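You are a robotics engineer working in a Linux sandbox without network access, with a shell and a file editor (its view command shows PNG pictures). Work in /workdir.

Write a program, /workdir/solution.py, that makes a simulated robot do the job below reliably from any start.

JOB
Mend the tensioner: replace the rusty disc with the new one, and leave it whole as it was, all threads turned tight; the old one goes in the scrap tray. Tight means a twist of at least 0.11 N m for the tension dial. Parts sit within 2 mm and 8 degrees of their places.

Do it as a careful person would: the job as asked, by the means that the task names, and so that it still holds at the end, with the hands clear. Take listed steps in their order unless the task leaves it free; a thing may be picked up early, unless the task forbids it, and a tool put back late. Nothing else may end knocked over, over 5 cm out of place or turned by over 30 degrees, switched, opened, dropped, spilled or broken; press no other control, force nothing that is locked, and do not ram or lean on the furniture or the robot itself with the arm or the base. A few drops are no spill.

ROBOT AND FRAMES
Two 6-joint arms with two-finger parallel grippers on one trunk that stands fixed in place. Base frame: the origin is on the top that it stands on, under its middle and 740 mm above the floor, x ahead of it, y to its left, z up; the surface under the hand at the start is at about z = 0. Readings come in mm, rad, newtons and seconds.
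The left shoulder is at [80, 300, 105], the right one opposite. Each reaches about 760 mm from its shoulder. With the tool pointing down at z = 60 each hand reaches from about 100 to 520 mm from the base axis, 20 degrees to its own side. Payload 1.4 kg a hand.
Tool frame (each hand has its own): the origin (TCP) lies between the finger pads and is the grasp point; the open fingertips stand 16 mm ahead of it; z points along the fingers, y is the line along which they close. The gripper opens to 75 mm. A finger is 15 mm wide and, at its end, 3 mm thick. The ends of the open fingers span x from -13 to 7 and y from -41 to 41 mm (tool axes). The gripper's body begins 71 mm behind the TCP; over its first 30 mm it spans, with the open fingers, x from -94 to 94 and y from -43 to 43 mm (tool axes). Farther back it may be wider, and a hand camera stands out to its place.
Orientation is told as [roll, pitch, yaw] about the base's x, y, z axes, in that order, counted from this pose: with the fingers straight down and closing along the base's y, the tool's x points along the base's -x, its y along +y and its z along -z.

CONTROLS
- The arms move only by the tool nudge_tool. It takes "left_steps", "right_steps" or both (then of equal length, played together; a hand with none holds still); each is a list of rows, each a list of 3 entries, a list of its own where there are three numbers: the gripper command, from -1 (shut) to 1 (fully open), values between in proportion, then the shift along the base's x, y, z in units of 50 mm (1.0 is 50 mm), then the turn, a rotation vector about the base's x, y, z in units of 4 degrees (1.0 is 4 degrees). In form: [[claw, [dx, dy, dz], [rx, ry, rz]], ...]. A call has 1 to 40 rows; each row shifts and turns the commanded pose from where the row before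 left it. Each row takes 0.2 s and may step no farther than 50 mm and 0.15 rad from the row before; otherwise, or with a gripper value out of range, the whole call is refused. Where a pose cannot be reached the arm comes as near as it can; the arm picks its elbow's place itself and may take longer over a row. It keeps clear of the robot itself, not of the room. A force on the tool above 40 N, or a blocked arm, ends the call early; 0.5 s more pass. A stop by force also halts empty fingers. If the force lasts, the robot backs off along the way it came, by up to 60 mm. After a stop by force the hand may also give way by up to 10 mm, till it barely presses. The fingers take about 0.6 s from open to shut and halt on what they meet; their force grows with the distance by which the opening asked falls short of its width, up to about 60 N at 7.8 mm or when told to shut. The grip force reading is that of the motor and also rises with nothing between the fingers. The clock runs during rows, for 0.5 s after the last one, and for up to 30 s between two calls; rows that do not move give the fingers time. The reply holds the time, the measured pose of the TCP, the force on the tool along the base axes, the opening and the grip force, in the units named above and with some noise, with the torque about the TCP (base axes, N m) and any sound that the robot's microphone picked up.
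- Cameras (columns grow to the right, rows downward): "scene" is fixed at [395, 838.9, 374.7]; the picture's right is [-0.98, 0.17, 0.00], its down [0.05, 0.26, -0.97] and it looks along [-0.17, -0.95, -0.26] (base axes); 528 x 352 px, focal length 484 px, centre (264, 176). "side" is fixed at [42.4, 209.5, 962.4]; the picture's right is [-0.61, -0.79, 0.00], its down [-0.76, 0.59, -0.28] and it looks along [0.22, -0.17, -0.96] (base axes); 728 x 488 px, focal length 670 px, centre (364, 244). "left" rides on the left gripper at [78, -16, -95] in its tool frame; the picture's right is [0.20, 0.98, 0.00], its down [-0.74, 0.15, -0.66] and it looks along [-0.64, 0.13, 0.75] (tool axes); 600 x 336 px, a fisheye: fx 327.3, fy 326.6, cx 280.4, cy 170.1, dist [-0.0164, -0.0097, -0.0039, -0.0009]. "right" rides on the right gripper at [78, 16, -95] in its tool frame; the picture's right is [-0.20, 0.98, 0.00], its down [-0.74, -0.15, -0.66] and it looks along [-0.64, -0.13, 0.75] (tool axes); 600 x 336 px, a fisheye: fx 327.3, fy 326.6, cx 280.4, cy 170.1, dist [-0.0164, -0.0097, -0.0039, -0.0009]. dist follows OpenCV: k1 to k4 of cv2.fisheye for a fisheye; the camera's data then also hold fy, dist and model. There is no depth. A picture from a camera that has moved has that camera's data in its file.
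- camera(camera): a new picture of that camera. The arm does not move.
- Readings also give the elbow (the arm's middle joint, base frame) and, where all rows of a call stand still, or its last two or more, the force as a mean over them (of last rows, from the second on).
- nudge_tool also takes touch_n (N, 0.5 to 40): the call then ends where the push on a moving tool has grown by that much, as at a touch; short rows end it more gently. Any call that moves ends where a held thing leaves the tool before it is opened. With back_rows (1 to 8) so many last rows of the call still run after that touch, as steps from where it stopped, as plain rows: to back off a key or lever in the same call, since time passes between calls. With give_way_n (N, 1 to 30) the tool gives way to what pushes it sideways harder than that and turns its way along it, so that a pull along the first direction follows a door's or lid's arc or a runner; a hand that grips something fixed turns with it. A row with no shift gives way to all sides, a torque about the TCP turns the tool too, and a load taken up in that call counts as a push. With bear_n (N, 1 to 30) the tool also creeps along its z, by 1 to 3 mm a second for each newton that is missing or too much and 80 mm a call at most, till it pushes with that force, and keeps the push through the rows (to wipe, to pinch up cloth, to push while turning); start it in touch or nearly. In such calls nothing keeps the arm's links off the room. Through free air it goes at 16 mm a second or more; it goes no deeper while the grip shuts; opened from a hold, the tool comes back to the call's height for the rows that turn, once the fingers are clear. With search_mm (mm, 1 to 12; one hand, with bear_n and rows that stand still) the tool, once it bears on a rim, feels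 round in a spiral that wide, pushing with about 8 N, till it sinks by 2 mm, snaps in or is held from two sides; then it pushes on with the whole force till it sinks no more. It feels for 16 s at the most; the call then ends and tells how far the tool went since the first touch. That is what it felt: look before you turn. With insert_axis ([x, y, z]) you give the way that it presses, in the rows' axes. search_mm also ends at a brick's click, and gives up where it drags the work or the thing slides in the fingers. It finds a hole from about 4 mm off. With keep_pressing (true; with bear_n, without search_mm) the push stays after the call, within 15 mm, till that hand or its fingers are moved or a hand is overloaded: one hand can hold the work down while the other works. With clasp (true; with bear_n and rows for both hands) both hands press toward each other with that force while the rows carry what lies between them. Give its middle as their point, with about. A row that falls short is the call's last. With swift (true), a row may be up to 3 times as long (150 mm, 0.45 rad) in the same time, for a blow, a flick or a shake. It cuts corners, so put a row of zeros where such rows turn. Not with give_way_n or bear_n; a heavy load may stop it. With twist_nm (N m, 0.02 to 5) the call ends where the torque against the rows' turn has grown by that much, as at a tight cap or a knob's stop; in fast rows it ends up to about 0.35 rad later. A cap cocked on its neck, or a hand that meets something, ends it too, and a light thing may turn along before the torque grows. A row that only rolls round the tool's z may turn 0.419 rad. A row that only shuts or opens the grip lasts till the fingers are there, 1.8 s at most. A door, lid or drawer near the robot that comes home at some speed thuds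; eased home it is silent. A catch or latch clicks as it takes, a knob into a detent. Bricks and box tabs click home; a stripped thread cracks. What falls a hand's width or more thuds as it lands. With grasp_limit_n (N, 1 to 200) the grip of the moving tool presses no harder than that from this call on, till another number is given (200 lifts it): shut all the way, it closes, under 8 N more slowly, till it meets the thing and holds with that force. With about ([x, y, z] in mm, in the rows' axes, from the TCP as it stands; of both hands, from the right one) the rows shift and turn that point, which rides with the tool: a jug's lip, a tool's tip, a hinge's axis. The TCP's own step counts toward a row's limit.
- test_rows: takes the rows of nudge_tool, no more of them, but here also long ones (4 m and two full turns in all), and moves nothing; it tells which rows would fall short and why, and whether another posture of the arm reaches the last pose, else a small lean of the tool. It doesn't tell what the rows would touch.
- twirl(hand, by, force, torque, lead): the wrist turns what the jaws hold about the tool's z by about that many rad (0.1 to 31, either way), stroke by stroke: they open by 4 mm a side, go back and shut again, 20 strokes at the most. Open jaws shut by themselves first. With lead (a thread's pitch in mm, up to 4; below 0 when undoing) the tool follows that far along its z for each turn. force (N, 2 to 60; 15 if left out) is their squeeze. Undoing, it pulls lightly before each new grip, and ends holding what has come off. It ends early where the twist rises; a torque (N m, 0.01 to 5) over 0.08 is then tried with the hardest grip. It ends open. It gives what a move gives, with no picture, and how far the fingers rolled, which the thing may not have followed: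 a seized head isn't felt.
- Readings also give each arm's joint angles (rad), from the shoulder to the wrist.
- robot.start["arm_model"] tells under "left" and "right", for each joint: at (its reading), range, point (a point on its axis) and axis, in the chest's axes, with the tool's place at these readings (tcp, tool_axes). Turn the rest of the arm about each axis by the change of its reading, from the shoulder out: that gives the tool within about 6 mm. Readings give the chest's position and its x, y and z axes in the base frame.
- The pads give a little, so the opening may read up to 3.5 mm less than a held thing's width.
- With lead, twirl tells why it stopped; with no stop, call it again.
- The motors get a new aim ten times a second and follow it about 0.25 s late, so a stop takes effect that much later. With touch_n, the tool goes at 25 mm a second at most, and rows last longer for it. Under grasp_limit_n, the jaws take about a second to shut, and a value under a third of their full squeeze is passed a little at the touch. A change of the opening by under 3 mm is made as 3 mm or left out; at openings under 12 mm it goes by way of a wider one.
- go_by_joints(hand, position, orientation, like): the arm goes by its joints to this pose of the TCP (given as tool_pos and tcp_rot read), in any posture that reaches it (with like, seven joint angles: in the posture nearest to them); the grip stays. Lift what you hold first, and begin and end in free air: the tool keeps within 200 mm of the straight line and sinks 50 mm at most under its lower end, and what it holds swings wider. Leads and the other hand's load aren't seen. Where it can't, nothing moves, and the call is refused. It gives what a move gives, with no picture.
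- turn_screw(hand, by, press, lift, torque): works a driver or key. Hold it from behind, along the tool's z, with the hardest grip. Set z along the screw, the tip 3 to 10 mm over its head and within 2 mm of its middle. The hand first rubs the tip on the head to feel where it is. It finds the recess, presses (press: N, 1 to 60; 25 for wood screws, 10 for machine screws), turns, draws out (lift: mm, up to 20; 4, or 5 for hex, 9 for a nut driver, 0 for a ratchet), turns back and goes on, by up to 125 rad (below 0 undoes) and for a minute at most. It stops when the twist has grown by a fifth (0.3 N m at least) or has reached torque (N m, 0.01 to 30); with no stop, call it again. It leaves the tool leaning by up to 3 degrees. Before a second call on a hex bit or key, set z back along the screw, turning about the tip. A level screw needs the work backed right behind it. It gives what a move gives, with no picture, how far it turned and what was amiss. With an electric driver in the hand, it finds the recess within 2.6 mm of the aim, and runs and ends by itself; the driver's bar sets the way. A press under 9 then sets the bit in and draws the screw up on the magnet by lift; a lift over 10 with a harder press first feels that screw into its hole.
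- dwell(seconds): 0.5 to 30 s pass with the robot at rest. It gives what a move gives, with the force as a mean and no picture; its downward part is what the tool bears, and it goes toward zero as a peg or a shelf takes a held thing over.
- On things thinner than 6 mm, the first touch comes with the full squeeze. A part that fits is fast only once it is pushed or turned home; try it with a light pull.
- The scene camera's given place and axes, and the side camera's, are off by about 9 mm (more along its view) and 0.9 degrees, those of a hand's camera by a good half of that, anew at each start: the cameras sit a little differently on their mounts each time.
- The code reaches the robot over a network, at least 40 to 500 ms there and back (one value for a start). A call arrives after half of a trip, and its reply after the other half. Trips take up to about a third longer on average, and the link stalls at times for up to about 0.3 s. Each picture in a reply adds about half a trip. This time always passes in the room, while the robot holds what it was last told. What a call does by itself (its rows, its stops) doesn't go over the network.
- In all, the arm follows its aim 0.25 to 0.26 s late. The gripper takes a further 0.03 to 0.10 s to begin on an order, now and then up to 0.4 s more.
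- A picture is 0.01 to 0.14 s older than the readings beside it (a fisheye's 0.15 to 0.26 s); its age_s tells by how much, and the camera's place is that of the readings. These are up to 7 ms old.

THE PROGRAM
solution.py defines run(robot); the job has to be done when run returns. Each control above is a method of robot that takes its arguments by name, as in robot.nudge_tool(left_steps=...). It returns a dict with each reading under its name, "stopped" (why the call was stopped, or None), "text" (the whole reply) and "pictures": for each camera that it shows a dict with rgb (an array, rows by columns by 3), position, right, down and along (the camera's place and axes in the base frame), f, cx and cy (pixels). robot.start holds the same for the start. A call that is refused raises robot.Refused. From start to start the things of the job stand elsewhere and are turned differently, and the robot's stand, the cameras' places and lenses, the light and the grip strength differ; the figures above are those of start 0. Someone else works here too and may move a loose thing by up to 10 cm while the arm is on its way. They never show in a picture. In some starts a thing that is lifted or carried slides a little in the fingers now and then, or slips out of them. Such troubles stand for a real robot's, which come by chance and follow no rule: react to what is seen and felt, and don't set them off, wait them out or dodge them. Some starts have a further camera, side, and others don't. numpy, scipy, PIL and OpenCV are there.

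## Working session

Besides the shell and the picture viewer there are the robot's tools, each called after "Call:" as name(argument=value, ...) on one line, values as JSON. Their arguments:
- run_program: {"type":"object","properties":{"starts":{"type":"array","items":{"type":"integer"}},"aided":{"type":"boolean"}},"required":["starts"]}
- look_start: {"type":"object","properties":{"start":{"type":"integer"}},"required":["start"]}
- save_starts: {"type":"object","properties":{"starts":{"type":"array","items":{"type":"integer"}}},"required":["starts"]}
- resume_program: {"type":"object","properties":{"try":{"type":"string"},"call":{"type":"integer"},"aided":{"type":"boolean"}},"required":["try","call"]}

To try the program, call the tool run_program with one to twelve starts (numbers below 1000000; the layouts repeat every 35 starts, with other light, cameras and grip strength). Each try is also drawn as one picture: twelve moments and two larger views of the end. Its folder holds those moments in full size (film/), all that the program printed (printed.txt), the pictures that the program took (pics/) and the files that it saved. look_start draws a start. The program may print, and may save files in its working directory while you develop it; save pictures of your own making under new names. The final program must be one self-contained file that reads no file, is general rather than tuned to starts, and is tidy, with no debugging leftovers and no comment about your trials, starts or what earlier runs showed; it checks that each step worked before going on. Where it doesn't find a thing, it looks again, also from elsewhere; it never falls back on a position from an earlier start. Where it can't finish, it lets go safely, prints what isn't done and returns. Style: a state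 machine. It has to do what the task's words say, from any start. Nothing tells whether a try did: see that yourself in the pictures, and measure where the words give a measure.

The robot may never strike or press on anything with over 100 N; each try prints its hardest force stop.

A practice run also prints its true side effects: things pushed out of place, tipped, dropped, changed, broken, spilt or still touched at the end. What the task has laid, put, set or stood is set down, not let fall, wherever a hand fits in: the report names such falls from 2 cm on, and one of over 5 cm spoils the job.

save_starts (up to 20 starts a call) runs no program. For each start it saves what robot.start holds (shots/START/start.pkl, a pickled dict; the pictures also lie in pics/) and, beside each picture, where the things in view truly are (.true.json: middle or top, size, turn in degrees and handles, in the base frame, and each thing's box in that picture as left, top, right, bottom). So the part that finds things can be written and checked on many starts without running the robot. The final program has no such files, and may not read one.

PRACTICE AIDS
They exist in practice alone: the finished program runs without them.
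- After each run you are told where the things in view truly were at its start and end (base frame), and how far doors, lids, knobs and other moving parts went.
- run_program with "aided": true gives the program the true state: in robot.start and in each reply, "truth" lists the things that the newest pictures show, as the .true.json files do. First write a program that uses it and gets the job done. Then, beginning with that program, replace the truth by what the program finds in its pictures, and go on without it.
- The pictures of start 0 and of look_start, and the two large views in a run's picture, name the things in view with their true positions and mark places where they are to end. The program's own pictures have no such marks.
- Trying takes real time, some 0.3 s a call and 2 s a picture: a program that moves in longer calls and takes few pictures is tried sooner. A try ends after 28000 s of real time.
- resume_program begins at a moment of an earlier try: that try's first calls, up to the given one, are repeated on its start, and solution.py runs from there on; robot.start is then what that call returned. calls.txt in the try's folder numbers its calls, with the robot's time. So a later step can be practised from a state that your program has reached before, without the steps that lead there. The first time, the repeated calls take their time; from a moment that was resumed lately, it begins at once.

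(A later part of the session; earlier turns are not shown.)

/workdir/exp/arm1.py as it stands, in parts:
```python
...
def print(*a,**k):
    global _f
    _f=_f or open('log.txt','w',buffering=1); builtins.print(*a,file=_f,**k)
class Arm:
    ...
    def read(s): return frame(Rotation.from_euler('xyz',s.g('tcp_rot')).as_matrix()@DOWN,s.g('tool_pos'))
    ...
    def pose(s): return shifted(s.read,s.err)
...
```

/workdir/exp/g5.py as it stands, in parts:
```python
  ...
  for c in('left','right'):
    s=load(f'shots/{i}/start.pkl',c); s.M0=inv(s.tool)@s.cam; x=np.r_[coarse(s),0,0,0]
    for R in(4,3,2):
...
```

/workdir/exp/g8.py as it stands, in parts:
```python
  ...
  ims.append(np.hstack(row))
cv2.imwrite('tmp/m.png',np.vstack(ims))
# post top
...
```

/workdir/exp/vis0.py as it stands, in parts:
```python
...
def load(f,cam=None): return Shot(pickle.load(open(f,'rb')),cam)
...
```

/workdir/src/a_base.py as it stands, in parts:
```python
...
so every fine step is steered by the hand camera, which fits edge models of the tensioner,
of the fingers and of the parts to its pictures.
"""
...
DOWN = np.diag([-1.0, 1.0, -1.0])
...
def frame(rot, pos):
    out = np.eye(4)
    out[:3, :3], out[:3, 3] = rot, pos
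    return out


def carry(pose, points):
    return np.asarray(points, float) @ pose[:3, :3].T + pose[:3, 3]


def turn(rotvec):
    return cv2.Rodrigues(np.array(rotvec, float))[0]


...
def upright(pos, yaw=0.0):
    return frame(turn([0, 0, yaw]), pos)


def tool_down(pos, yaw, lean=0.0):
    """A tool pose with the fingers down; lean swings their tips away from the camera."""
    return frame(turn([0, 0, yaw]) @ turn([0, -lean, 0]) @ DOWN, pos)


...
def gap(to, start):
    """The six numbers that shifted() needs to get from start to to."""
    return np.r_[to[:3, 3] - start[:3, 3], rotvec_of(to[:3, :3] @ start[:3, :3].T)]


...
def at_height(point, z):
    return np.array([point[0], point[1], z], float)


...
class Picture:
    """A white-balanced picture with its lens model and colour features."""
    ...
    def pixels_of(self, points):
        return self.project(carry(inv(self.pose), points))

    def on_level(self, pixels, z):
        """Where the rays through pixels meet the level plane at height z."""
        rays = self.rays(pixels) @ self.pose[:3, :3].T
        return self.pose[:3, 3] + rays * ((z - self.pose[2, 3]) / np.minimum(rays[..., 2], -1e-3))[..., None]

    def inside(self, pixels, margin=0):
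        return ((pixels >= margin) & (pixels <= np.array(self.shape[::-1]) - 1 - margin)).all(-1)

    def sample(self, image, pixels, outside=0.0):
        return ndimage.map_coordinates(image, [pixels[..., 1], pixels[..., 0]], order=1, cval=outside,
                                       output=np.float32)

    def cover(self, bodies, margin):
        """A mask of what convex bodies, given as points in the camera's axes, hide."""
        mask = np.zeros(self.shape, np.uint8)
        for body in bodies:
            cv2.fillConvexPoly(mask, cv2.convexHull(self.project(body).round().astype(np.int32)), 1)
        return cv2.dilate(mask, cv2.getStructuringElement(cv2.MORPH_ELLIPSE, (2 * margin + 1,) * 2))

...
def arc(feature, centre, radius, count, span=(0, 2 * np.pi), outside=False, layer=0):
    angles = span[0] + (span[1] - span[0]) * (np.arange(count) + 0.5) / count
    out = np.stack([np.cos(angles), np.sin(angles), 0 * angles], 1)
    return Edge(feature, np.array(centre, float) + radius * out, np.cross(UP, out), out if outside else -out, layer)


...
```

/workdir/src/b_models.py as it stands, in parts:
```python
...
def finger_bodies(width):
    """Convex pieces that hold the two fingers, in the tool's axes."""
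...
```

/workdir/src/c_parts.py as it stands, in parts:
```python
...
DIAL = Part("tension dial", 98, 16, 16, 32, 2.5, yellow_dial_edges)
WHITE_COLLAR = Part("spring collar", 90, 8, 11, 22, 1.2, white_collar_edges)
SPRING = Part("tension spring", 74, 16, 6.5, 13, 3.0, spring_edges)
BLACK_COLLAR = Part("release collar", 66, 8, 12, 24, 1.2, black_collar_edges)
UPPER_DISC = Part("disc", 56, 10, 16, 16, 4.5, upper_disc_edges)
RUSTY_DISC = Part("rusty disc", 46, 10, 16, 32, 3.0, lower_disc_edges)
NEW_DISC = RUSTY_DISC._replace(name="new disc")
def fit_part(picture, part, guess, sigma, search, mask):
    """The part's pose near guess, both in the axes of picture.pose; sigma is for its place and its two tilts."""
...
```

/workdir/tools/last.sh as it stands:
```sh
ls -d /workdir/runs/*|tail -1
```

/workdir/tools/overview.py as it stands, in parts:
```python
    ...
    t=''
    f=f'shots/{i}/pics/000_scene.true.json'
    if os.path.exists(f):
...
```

Call:
resume_program(try="011_start7", call=153, aided=true)

```text
start 7: the program ran to its end; ended at 401 s after 41 calls; force stops 0; side effects: tension dial0 is still touched; picture: runs/012_start7/film.png
truly, at the start (base frame, mm): felt washer middle [309.0, 132.0, 44.0], turned -135.0 degrees; new disc middle [427.0, 123.0, 13.0], turned -170.0 degrees; disc middle [309.0, 132.0, 61.0], turned -135.0 degrees; release collar middle [309.0, 132.0, 70.0], turned -135.0 degrees; tension spring middle [309.0, 132.0, 82.0], turned -135.0 degrees; spring collar middle [309.0, 132.0, 94.0], turned -135.0 degrees; felt washer middle [250.0, 73.0, 44.0], turned -135.0 degrees; disc middle [250.0, 73.0, 51.0], turned -135.0 degrees; disc middle [250.0, 73.0, 61.0], turned -135.0 degrees; release collar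 middle [250.0, 73.0, 70.0], turned -135.0 degrees; tension spring middle [250.0, 73.0, 82.0], turned -135.0 degrees; spring collar middle [250.0, 73.0, 94.0], turned -135.0 degrees; tension dial middle [309.0, 132.0, 106.0], turned -135.0 degrees; tension dial middle [250.0, 73.0, 106.0], turned -135.0 degrees; rusty disc middle [309.0, 132.0, 51.0], turned -135.0 degrees; scrap tray top [138.0, -81.0, 4.0], turned -135.0 degrees
truly, at the end (base frame, mm): felt washer middle [309.0, 132.0, 44.0], turned -135.0 degrees; new disc middle [427.0, 123.0, 13.0], turned -170.0 degrees; disc middle [309.0, 132.0, 61.0], turned -135.0 degrees; release collar middle [309.0, 132.0, 70.0], turned -136.0 degrees; tension spring middle [309.0, 132.0, 82.0], turned -137.0 degrees; spring collar middle [309.0, 132.0, 94.0], turned -137.0 degrees; felt washer middle [250.0, 73.0, 44.0], turned -135.0 degrees; disc middle [250.0, 73.0, 51.0], turned -135.0 degrees; disc middle [250.0, 73.0, 61.0], turned -135.0 degrees; release collar middle [250.0, 73.0, 70.0], turned -135.0 degrees; tension spring middle [250.0, 73.0, 82.0], turned -135.0 degrees; spring collar middle [250.0, 73.0, 94.0], turned -135.0 degrees; tension dial middle [309.0, 132.0, 106.0], turned -111.0 degrees; tension dial middle [250.0, 73.0, 106.0], turned -135.0 degrees; rusty disc middle [309.0, 132.0, 51.0], turned -135.0 degrees; scrap tray top [138.0, -81.0, 4.0], turned -135.0 degrees
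```

```bash
cd /workdir && cat $(sh tools/last.sh)/log.txt | grep -v "^  loc\|^jaw" | sed 's/the commanded pose is now the measured one//; s/ p \[.*tilt \[[^]]*\]//' | cut -c1-170
```

```text
roll1x1 {} t327.0 F [1.4, 0.3, 0.7] T [-0.04, 0.01, -0.15] w 30.1 38.6 
   q6 moved 0.40107045659157664 []
   truth tension dial [309.0, 132.0, 106.0] -69.0 0
roll1x1 {} t328.4 F [1.6, -0.6, 0.2] T [-0.24, 0.23, -0.11] w 30.1 39.1 
   q6 moved 0.8021409131831501 []
   truth tension dial [309.0, 132.0, 106.0] -68.0 0
roll1x1 {} t329.8 F [1.3, 0.6, 2.5] T [-0.16, 0.24, -0.11] w 30.1 38.6 
   q6 moved 1.0313240312354828 []
   truth tension dial [309.0, 132.0, 106.0] -67.0 0
roll1x1 {} t331.2 F [1.1, 0.6, -0.2] T [-0.05, 0.1, -0.17] w 30.1 38.9 
   q6 moved 0.8021409131831533 []
   truth tension dial [309.0, 132.0, 106.0] -66.0 0
roll1x1 {} t332.6 F [-0.9, 1.0, 0.6] T [-0.3, 0.15, -0.09] w 30.1 38.3 
   q6 moved 1.0886198107485636 []
   truth tension dial [309.0, 132.0, 106.0] -65.0 0
roll1x1 {} t334.2 F [0.0, -0.6, -0.3] T [0.06, 0.0, -0.08] w 30.1 38.9 
   q6 moved 0.9740282517223988 []
   truth tension dial [309.0, 132.0, 106.0] -64.0 0
roll1x1 {} t335.6 F [0.9, -1.0, 1.1] T [-0.04, 0.12, -0.08] w 30.1 38.8 
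   q6 moved 0.7448451336700709 []
   truth tension dial [309.0, 132.0, 106.0] -63.0 0
roll1x1 {} t337.0 F [-1.1, 0.2, -0.2] T [0.27, 0.02, -0.09] w 30.1 38.2 
   q6 moved 1.1459155902616458 []
   truth tension dial [309.0, 132.0, 106.0] -62.0 0
roll1x1 {} t338.4 F [2.0, -0.2, 1.4] T [0.02, 0.28, -0.07] w 30.1 38.5 
   q6 moved 0.916732472209318 []
   truth tension dial [309.0, 132.0, 106.0] -61.0 0
roll1x1 {} t339.8 F [-0.3, 1.4, -0.2] T [-0.03, -0.25, -0.05] w 30.1 38.7 
   q6 moved 0.9167324722093164 []
   truth tension dial [309.0, 132.0, 106.0] -60.0 0
roll2x10 {} t343.0 F [1.2, 1.5, 0.2] T [-0.34, 0.01, -0.05] w 30.1 38.4 
   q6 moved 17.41791697197703 []
   truth tension dial [309.0, 132.0, 106.0] -39.0 0
roll-1x40 {'twist_nm': 0.15} t354.5 F [1.7, 0.9, -0.1] T [-0.21, 0.36, -0.01] w 30.1 38.2 eft hand): the torque grew by the amount asked; 
   q6 moved -23.605861159389917 ['stopped in row 31 (left hand): the torque grew by the amount asked; ']
   truth tension dial [309.0, 132.0, 106.0] -67.0 0
roll-1x40 {'twist_nm': 0.2} t358.8 F [-0.2, 0.4, -0.6] T [-0.06, 0.16, -0.02] w 30.1 38.2 eft hand): the torque grew by the amount asked; 
   q6 moved -5.213915935690493 ['stopped in row 9 (left hand): the torque grew by the amount asked; ']
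   truth tension dial [309.0, 132.0, 106.0] -73.0 0
roll-1x40 {'twist_nm': 0.25} t362.7 F [0.6, 0.3, 0.3] T [-0.14, -0.02, -0.01] w 30.1 38.6 eft hand): the torque grew by the amount asked; 
   q6 moved -2.4064227395494564 ['stopped in row 6 (left hand): the torque grew by the amount asked; ']
   truth tension dial [309.0, 132.0, 106.0] -75.0 0
roll-1x40 {'twist_nm': 0.3} t366.4 F [-0.4, 1.0, -0.3] T [-0.13, 0.23, -0.05] w 30.1 37.7 eft hand): the torque grew by the amount asked; 
   q6 moved -2.521014298575621 ['stopped in row 7 (left hand): the torque grew by the amount asked; ']
   truth tension dial [309.0, 132.0, 106.0] -78.0 0
roll-1x40 {'twist_nm': 0.4} t371.3 F [0.4, 0.8, -0.1] T [-0.09, 0.07, -0.03] w 30.1 39.2 eft hand): the torque grew by the amount asked; 
   q6 moved -4.354479242994257 ['stopped in row 9 (left hand): the torque grew by the amount asked; ']
   truth tension dial [309.0, 132.0, 106.0] -83.0 0
roll-1x40 {'twist_nm': 0.5} t376.8 F [0.9, 0.4, 0.5] T [-0.05, 0.25, -0.02] w 30.1 39.2 eft hand): the torque grew by the amount asked; 
   q6 moved -7.448451336700702 ['stopped in row 14 (left hand): the torque grew by the amount asked; ']
   truth tension dial [309.0, 132.0, 106.0] -91.0 0
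roll-1x40 {'twist_nm': 0.6} t380.5 F [1.1, 0.5, -0.3] T [-0.02, 0.06, -0.01] w 30.1 39.0 eft hand): the torque grew by the amount asked; 
   q6 moved -1.8907607239317183 ['stopped in row 8 (left hand): the torque grew by the amount asked; ']
   truth tension dial [309.0, 132.0, 106.0] -93.0 0
roll-1x40 {'twist_nm': 0.8} t388.1 F [0.6, -0.1, 0.5] T [0.15, 0.43, -0.02] w 30.4 40.0 eft hand): the torque grew by the amount asked; 
   q6 moved -11.573747461642627 ['stopped in row 20 (left hand): the torque grew by the amount asked; ']
   truth tension dial [309.0, 132.0, 106.0] -104.0 0
roll-1x40 {'twist_nm': 1.0} t400.6 F [-0.6, 0.1, 1.9] T [-0.22, 0.21, 0.63] w 30.1 39.7 
   q6 moved -33.80450991271857 []
   truth tension dial [309.0, 132.0, 106.0] -111.0 0
```

```bash
cd /workdir && cat > exp/g10.py <<'EOF'
exec(open('src/a_base.py').read())
import pickle,glob
np.set_printoptions(precision=2,suppress=True,linewidth=170)
st=pickle.load(open('shots/7/start.pkl','rb')); am=st['arm_model']['left']
use=[i for i,a in enumerate(am['axis']) if norm(a)>0]
chest=frame(np.array(st['chest axes']).T,st['chest position'])
def chain(q):
    M=chest; J=[]
    for i,qi in zip(use,q):
        a=np.array(am['axis'][i]); a=a/norm(a); p=np.array(am['point'][i])
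        J.append((M[:3,:3]@a,carry(M,p))); R=turn(a*(qi-am['at'][i])); M=M@frame(R,p-R@p)
    P=M@frame(np.array(am['tool_axes']).T,am['tcp'])
    return P,np.array([np.r_[np.cross(a,P[:3,3]-p),a] for a,p in J]).T
E=[]
for f in sorted(glob.glob('runs/010_start7/*.pkl')+glob.glob('runs/006_start7/*.pkl')):
    d=pickle.load(open(f,'rb'))
    if 'left_joint angles' not in d: continue
    R=frame(Rotation.from_euler('xyz',d['left_tcp_rot']).as_matrix()@DOWN,d['left_tool_pos'])
    P,_=chain(np.array(d['left_joint angles'])[use]); e=gap(R,P); E.append(np.r_[e[:3],np.degrees(e[3:])])
E=np.array(E); print(len(E),E.mean(0),E.std(0),abs(E).max(0))
lim=np.array(am['range'])[use]
def ik(T):
    q=np.array(am['at'])[use]
    for _ in range(60):
        P,J=chain(q); m=gap(T,P); w=np.r_[1,1,1,200,200,200]
        s=np.linalg.solve((J.T*w**2)@J+np.eye(6)*25,(J.T*w**2)@m); q=np.clip(q+s*min(1,.4/max(abs(s).max(),1e-9)),lim[:,0],lim[:,1])
    return q,norm(m*w)
for z in (20,60,100,142,180,220):
    row=[]
    for r in range(80,641,40):
        ok=[l for l in range(-30,75,5) if ik(tool_down([60+r,300,z],0,np.radians(l)))[1]<.5]
        row.append(f'{r}:{ok[0]}' if ok else f'{r}:-')
    print(z,' '.join(row))
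EOF
python3 exp/g10.py; python3 - <<'EOF'
import json
for i in (7,21,24):
  for c in ('scene','side'):
    T=json.load(open(f'/workdir/shots/{i}/pics/000_{c}.true.json'))['things']
    print([t for t in T if t['name'] not in ('felt washer','disc','release collar','tension spring','spring collar','tension dial','rusty disc','new disc')])
EOF
```

```text
96 [ 0.23 -0.27  0.    0.   -0.01  0.  ] [0.24 0.24 0.23 0.05 0.07 0.05] [0.75 0.91 0.51 0.13 0.15 0.13]
20 80:-30 120:-30 160:-30 200:-30 240:-30 280:-30 320:-25 360:-15 400:-10 440:-5 480:5 520:15 560:25 600:35 640:40
60 80:-30 120:-30 160:-30 200:-30 240:-30 280:-25 320:-15 360:-10 400:-5 440:0 480:10 520:20 560:25 600:35 640:45
100 80:-30 120:-30 160:-25 200:-25 240:-20 280:-15 320:-10 360:-5 400:0 440:5 480:15 520:20 560:30 600:40 640:50
142 80:5 120:-5 160:-10 200:-10 240:-10 280:-5 320:0 360:0 400:5 440:15 480:20 520:25 560:35 600:45 640:50
180 80:25 120:10 160:5 200:5 240:0 280:5 320:5 360:10 400:15 440:20 480:25 520:35 560:40 600:50 640:55
220 80:35 120:25 160:20 200:15 240:15 280:15 320:15 360:15 400:20 440:25 480:30 520:40 560:45 600:55 640:60
[{'name': 'scrap tray', 'top': [138.0, -81.0, 4.0], 'size': [110.0, 80.0], 'yaw': -135.0}]
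[{'name': 'scrap tray', 'top': [138.0, -81.0, 4.0], 'size': [110.0, 80.0], 'yaw': -135.0}]
[{'name': 'scrap tray', 'top': [506.0, -286.0, 4.0], 'size': [110.0, 80.0], 'yaw': -45.0}, {'name': 'scrap tray', 'centre': [506.0, -286.0, 10.0], 'size': [120.0, 90.0, 20.0], 'yaw': -45.0, 'tilt': 0, 'foot_top_z': [0.0, 20.0], 'box': [297, 205, 352, 237]}]
[{'name': 'scrap tray', 'top': [506.0, -286.0, 4.0], 'size': [110.0, 80.0], 'yaw': -45.0}, {'name': 'scrap tray', 'centre': [506.0, -286.0, 10.0], 'size': [120.0, 90.0, 20.0], 'yaw': -45.0, 'tilt': 0, 'foot_top_z': [0.0, 20.0], 'box': [239, 223, 304, 274]}]
[{'name': 'scrap tray', 'top': [305.0, -110.0, 4.0], 'size': [110.0, 80.0], 'yaw': -90.0}, {'name': 'spares rest', 'centre': [251.0, 302.0, 8.0], 'size': [70.0, 70.0, 15.0], 'yaw': -125.0, 'tilt': 0, 'foot_top_z': [0.0, 15.0], 'box': [158, 164, 192, 194]}, {'name': 'scrap tray', 'centre': [305.0, -110.0, 10.0], 'size': [120.0, 90.0, 20.0], 'yaw': -90.0, 'tilt': 0, 'foot_top_z': [0.0, 20.0], 'box': [294, 155, 337, 185]}]
[{'name': 'scrap tray', 'top': [305.0, -110.0, 4.0], 'size': [110.0, 80.0], 'yaw': -90.0}, {'name': 'spares rest', 'centre': [251.0, 302.0, 8.0], 'size': [70.0, 70.0, 15.0], 'yaw': -125.0, 'tilt': 0, 'foot_top_z': [0.0, 15.0], 'box': [296, 398, 389, 474]}, {'name': 'scrap tray', 'centre': [305.0, -110.0, 10.0], 'size': [120.0, 90.0, 20.0], 'yaw': -90.0, 'tilt': 0, 'foot_top_z': [0.0, 20.0], 'box': [288, 211, 348, 257]}]
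```

```bash
cd /workdir && cat > exp/g11.py <<'EOF'
exec(open('src/a_base.py').read())
import pickle,glob,json
np.set_printoptions(precision=1,suppress=True,linewidth=170)
p=Picture(pickle.load(open('shots/0/start.pkl','rb'))['pictures']['side'])
W=upright([279.5,102.5,0],np.radians(-135))
print(carry(inv(W),p.on_level(np.array([[163,133],[432,133]]),0)))
ims=[]
for i in (7,9,12,13,21,22,23,24,25,26,32,34):
    T=json.load(open(f'shots/{i}/pics/000_scene.true.json'))['things']; d=[t for t in T if t['name']=='tension dial']
    W=upright(at_height((np.array(d[0]['centre'])+d[1]['centre'])/2,0),np.radians(d[0]['yaw']))
    s=pickle.load(open(f'shots/{i}/start.pkl','rb'))
    cam='side' if i in (9,13,23,26,32,22,25,12) else 'scene'
    p=Picture(s['pictures'][cam]); im=np.ascontiguousarray(s['pictures'][cam]['rgb'][...,::-1]); im=(255*(im/255.)**.7).astype(np.uint8)
    c=carry(W,[[-190,185,0],[190,185,0],[190,185+270*.42,270*.91],[-190,185+270*.42,270*.91]])
    cv2.polylines(im,[p.pixels_of(c).astype(np.int32)],True,(0,0,255),1)
    im=cv2.resize(im,(480,320),interpolation=cv2.INTER_AREA); cv2.putText(im,str(i),(5,20),0,.7,(0,255,255),2); ims.append(im)
cv2.imwrite('tmp/m.png',np.vstack([np.hstack(ims[k:k+4]) for k in (0,4,8)]))
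EOF
python3 exp/g11.py
```

```text
[[-278.5  169.6    0. ]
 [ 139.8  223.8    0. ]]
```

View /workdir/tmp/m.png

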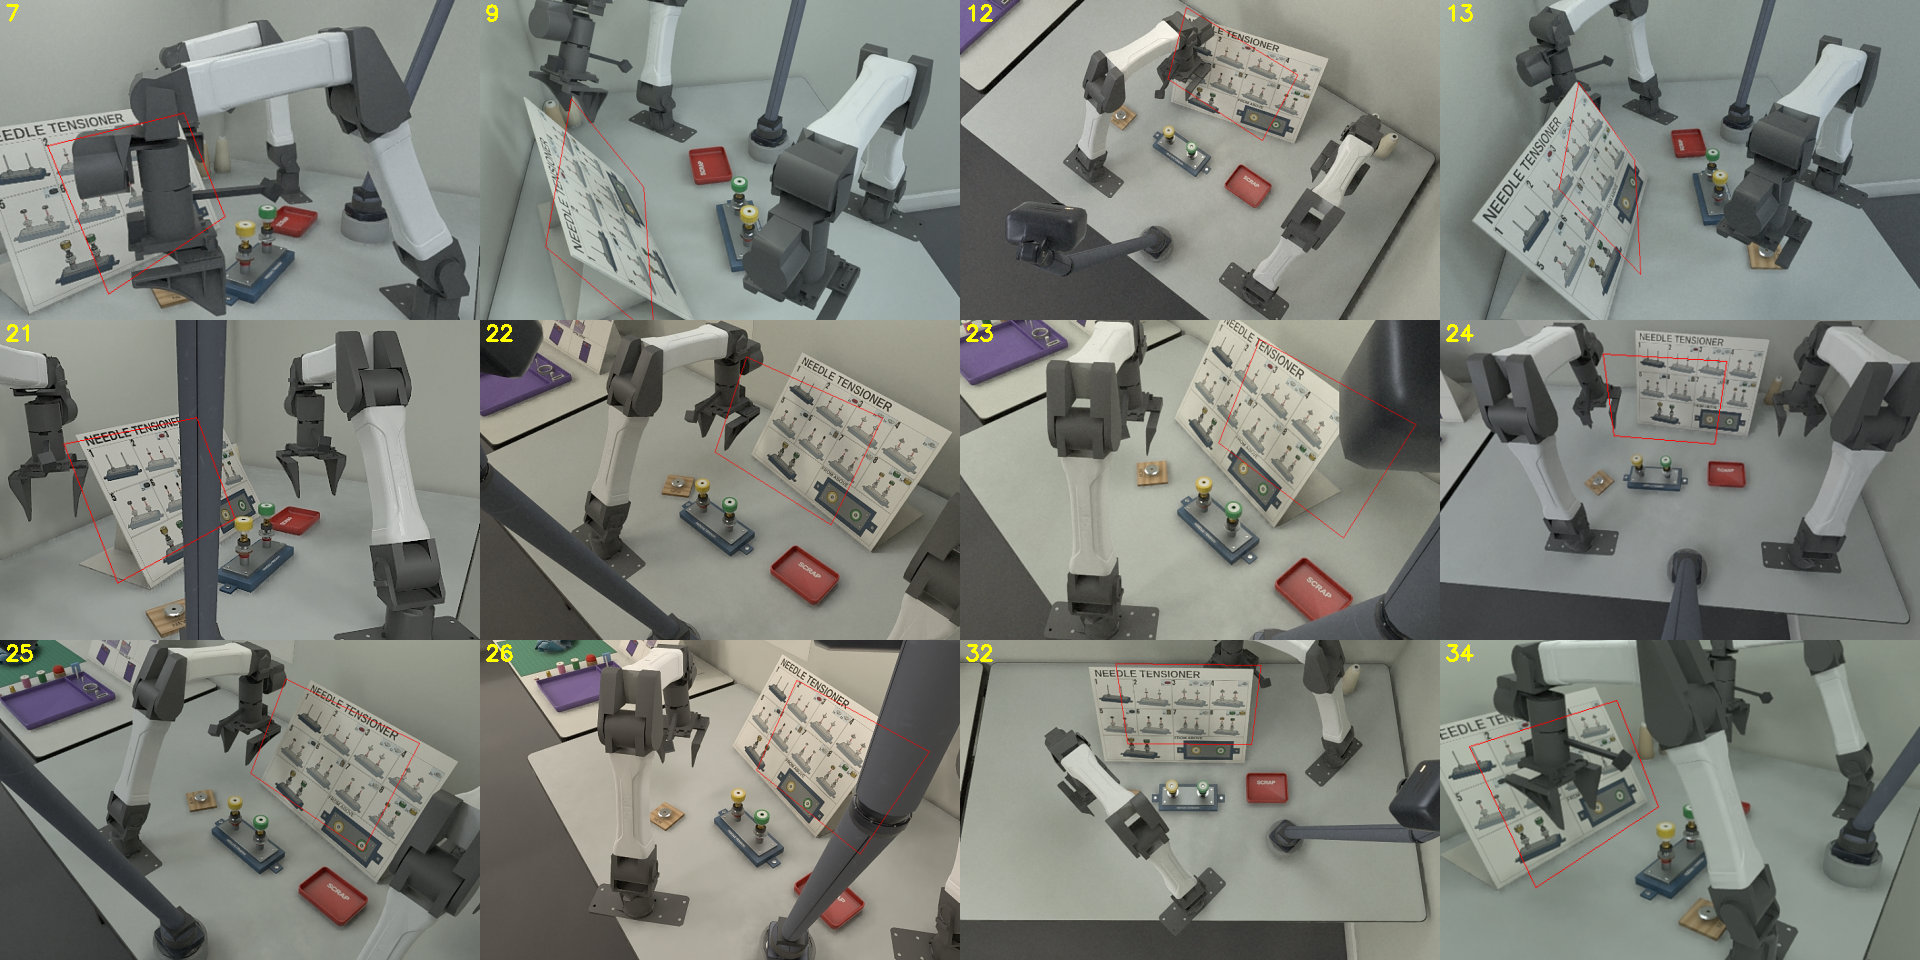

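```bash
cd /workdir && cat > exp/g12.py <<'EOF'
exec(open('src/a_base.py').read()+open('src/b_models.py').read()+open('src/c_parts.py').read())
import pickle,glob,json
np.set_printoptions(precision=2,suppress=True,linewidth=170)
spots={DIAL:(331,261,0),WHITE_COLLAR:(292,293,0),SPRING:(371,300,0),BLACK_COLLAR:(332,329,0),UPPER_DISC:(292,357,0),RUSTY_DISC:(252,255,0),NEW_DISC:(431,125,8)}
faces={DIAL:(13.5,16),WHITE_COLLAR:(7.5,8),SPRING:(4,10),BLACK_COLLAR:(8,8),UPPER_DISC:(12.5,3),RUSTY_DISC:(11,10),NEW_DISC:(11,10)}
for part,c in spots.items():
    print(part.name)
    for f in ['runs/010_start7/'+n+'.pkl' for n in ('001','002','003pre','015','016pre','028','042','052','065')]+sorted(glob.glob('runs/008_start7/*carry.pkl')+glob.glob('runs/008_start7/*park.pkl'))[6:]:
        d=pickle.load(open(f,'rb')); p=Picture(d['pictures']['left']); p.pose=d['est']@d['mount']
        m=p.cover([carry(inv(d['mount']),b) for b in finger_bodies(d['left_grip_width'])],3)
        px=p.pixels_of(np.array(c,float))
        if not p.inside(px,10) or p.sample(m,px[None])[0]>0: continue
        ft=fit_part(p,part,upright(c),[10,10,.5,.01,.01],12,m); o=ft.pose[:3,3]
        r,z=faces[part]
        a=p.pixels_of(arc('',o+[0,0,z],r,12).points); b=p.pixels_of(arc('',o+[0,0,0],part.radius+9,12).points)
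        col=lambda q:np.median(np.array([p.sample(ch,q) for ch in cv2.split(p.rgb)]),1)
        print('  ',f[5:8],f.split('/')[-1][:-4].ljust(8),ft.hits,round(ft.share,2),o,'face',col(a),'around',col(b))
EOF
python3 exp/g12.py
```

```text
tension dial
   010 015      37 0.66 [328.81 269.67  -0.61] face [0.99 0.81 0.3 ] around [0.79 0.79 0.75]
   010 016pre   19 0.54 [326.84 268.98  -0.38] face [0.92 0.75 0.3 ] around [0.72 0.71 0.63]
   010 028      46 0.82 [330.26 267.74  -0.75] face [1.09 0.89 0.36] around [0.87 0.86 0.79]
   010 042      33 0.89 [330.47 265.14  -0.39] face [1.22 1.   0.44] around [0.78 0.75 0.72]
   010 065      53 0.95 [331.15 262.08  -0.32] face [1.   0.81 0.2 ] around [0.82 0.8  0.76]
   008 037carry 50 0.89 [332.67 270.04  -0.31] face [1.22 1.02 0.45] around [0.9  0.89 0.87]
   008 039park  38 0.68 [329.33 266.01  -1.03] face [1.02 0.82 0.31] around [0.86 0.82 0.76]
   008 046carry 50 0.89 [331.5  271.47  -0.32] face [1.2  1.   0.42] around [0.89 0.89 0.86]
   008 048park  34 0.61 [328.02 268.76  -0.79] face [0.97 0.79 0.29] around [0.77 0.75 0.71]
   008 055carry 6 0.11 [332.66 261.8    0.  ] face [0.31 0.19 0.14] around [0.36 0.22 0.17]
   008 057park  54 0.96 [331.45 259.21   0.32] face [1.09 0.88 0.27] around [0.73 0.73 0.66]
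spring collar
   010 015      27 0.52 [290.18 299.79  -0.21] face [1.15 1.11 1.07] around [0.89 0.88 0.86]
   010 016pre   23 0.44 [288.1  298.28  -0.29] face [1.01 0.97 0.93] around [0.74 0.73 0.71]
   010 028      24 0.67 [291.06 297.51  -0.21] face [1.27 1.22 1.19] around [0.88 0.88 0.86]
   010 052      46 0.88 [292.17 293.61  -0.15] face [1.06 1.05 1.03] around [0.82 0.84 0.84]
   010 065      0 0.0 [301.8 285.3  -0. ] face [0.91 0.91 0.91] around [0.87 0.89 0.89]
   008 039park  25 0.57 [290.28 296.    -0.41] face [1.26 1.22 1.19] around [0.86 0.84 0.83]
   008 046carry 42 0.81 [292.69 301.43  -0.15] face [1.27 1.24 1.22] around [0.98 0.97 0.97]
   008 048park  31 0.6 [289.   298.82  -0.3 ] face [1.08 1.04 0.99] around [0.84 0.82 0.81]
   008 055carry 48 0.92 [292.77 290.8   -0.11] face [1.15 1.12 1.1 ] around [0.87 0.86 0.87]
tension spring
   010 001      27 0.96 [364.5  293.21  -0.09] face [0.63 0.46 0.15] around [0.84 0.85 0.85]
   010 002      25 0.89 [367.6  295.71   0.04] face [0.85 0.69 0.34] around [0.98 1.   1.  ]
   010 042      17 0.61 [369.5  300.63  -0.11] face [0.4  0.28 0.07] around [0.87 0.87 0.88]
   010 052      0 0.0 [378.  295.8  -0. ] face [1.01 1.   1.  ] around [0.97 0.97 0.97]
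   008 037carry 25 0.89 [371.86 305.47  -0.06] face [0.55 0.4  0.12] around [0.94 0.94 0.93]
   008 046carry 13 0.72 [371.51 306.6   -0.03] face [0.55 0.41 0.14] around [0.85 0.84 0.78]
release collar
   010 015      28 1.0 [332.1  332.75  -0.17] face [0.27 0.27 0.27] around [0.88 0.9  0.89]
   010 016pre   23 0.96 [330.3  330.37  -0.16] face [0.2 0.2 0.2] around [0.5  0.5  0.49]
   010 028      0 0.0 [322.9 333.2   0. ] face [0.92 0.94 0.94] around [0.95 0.96 0.96]
   010 042      0 0.0 [334.1 337.4  -0. ] face [1.   0.99 1.  ] around [0.95 0.95 0.96]
   010 065      0 0.0 [341.1 322.   -0. ] face [0.88 0.89 0.91] around [0.89 0.9  0.91]
   008 037carry 0 0.0 [336.9 326.2  -0. ] face [1.01 1.01 1.01] around [1.01 1.01 1.  ]
   008 039park  39 0.97 [331.69 330.22  -0.57] face [0.14 0.14 0.14] around [0.81 0.82 0.81]
   008 046carry 34 0.85 [334.41 335.52  -0.13] face [0.31 0.31 0.32] around [0.92 0.93 0.92]
   008 055carry 40 1.0 [334.31 326.73  -0.07] face [0.29 0.29 0.3 ] around [0.89 0.89 0.89]
disc
   010 015      38 0.86 [292.92 358.81  -0.02] face [0.38 0.38 0.36] around [0.9  0.91 0.9 ]
   010 016pre   44 1.0 [291.91 356.65  -0.56] face [0.16 0.16 0.15] around [0.71 0.71 0.7 ]
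   010 028      0 0.0 [296.2 350.7  -0. ] face [0.98 0.98 0.98] around [0.9  0.91 0.91]
   010 052      0 0.0 [280.1 359.1   0. ] face [0.91 0.93 0.94] around [0.92 0.94 0.94]
   010 065      0 0.0 [294.1 367.5  -0. ] face [0.98 0.99 1.01] around [0.97 0.99 1.01]
   008 039park  0 0.0 [302.5 345.1  -0. ] face [0.96 0.96 0.97] around [0.91 0.92 0.92]
   008 046carry 0 0.0 [300.15 347.13   0.01] face [1.01 1.   1.01] around [1. 1. 1.]
   008 048park  12 0.29 [303.16 359.65   0.04] face [0.16 0.16 0.16] around [0.77 0.77 0.77]
   008 055carry 29 0.66 [293.56 352.22   0.25] face [0.67 0.67 0.69] around [0.89 0.9  0.91]
   008 057park  44 1.0 [294.47 353.08   0.12] face [1.38 1.36 1.42] around [0.94 0.94 0.95]
rusty disc
   010 015      28 0.6 [251.04 263.7   -0.2 ] face [0.61 0.37 0.26] around [0.83 0.83 0.81]
   010 016pre   25 0.45 [249.36 266.33   0.17] face [0.62 0.39 0.29] around [0.85 0.83 0.82]
   010 052      35 0.9 [252.69 256.05  -0.41] face [0.64 0.4  0.29] around [0.88 0.87 0.85]
   008 048park  0 0.0 [262.5 250.1  -0. ] face [0.91 0.9  0.88] around [0.91 0.91 0.88]
   008 055carry 0 0.0 [263.2 265.5  -0. ] face [0.94 0.94 0.94] around [0.94 0.95 0.94]
   008 057park  56 1.0 [251.21 251.18   0.19] face [0.42 0.26 0.18] around [0.75 0.75 0.76]
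new disc
   010 001      41 0.95 [427.27 124.01   7.86] face [0.76 0.77 0.75] around [0.81 0.61 0.44]
   010 002      54 0.96 [430.19 126.25   7.35] face [0.33 0.34 0.33] around [0.75 0.59 0.41]
   010 003pre   43 0.77 [429.97 124.7    7.35] face [0.21 0.21 0.21] around [0.39 0.3  0.21]
   010 015      26 0.46 [428.15 137.55   7.92] face [0.92 0.75 0.56] around [0.91 0.71 0.49]
   010 016pre   25 0.45 [446.04 111.87   8.19] face [0.7  0.68 0.66] around [0.94 0.89 0.85]
   010 028      25 0.45 [433.77 140.46   7.99] face [0.9  0.7  0.49] around [0.87 0.66 0.46]
   010 042      20 0.36 [439.23 133.36   7.95] face [0.9  0.68 0.49] around [0.86 0.67 0.47]
   008 037carry 28 0.5 [443.78 132.54   7.99] face [0.85 0.74 0.57] around [0.85 0.71 0.51]
   008 039park  26 0.46 [424.98 139.28   7.76] face [0.83 0.79 0.76] around [0.78 0.59 0.41]
   008 046carry 25 0.45 [426.41 138.63   7.97] face [0.83 0.74 0.67] around [0.82 0.66 0.46]
   008 048park  29 0.52 [422.62 143.5    7.9 ] face [0.86 0.82 0.79] around [0.81 0.64 0.42]
```

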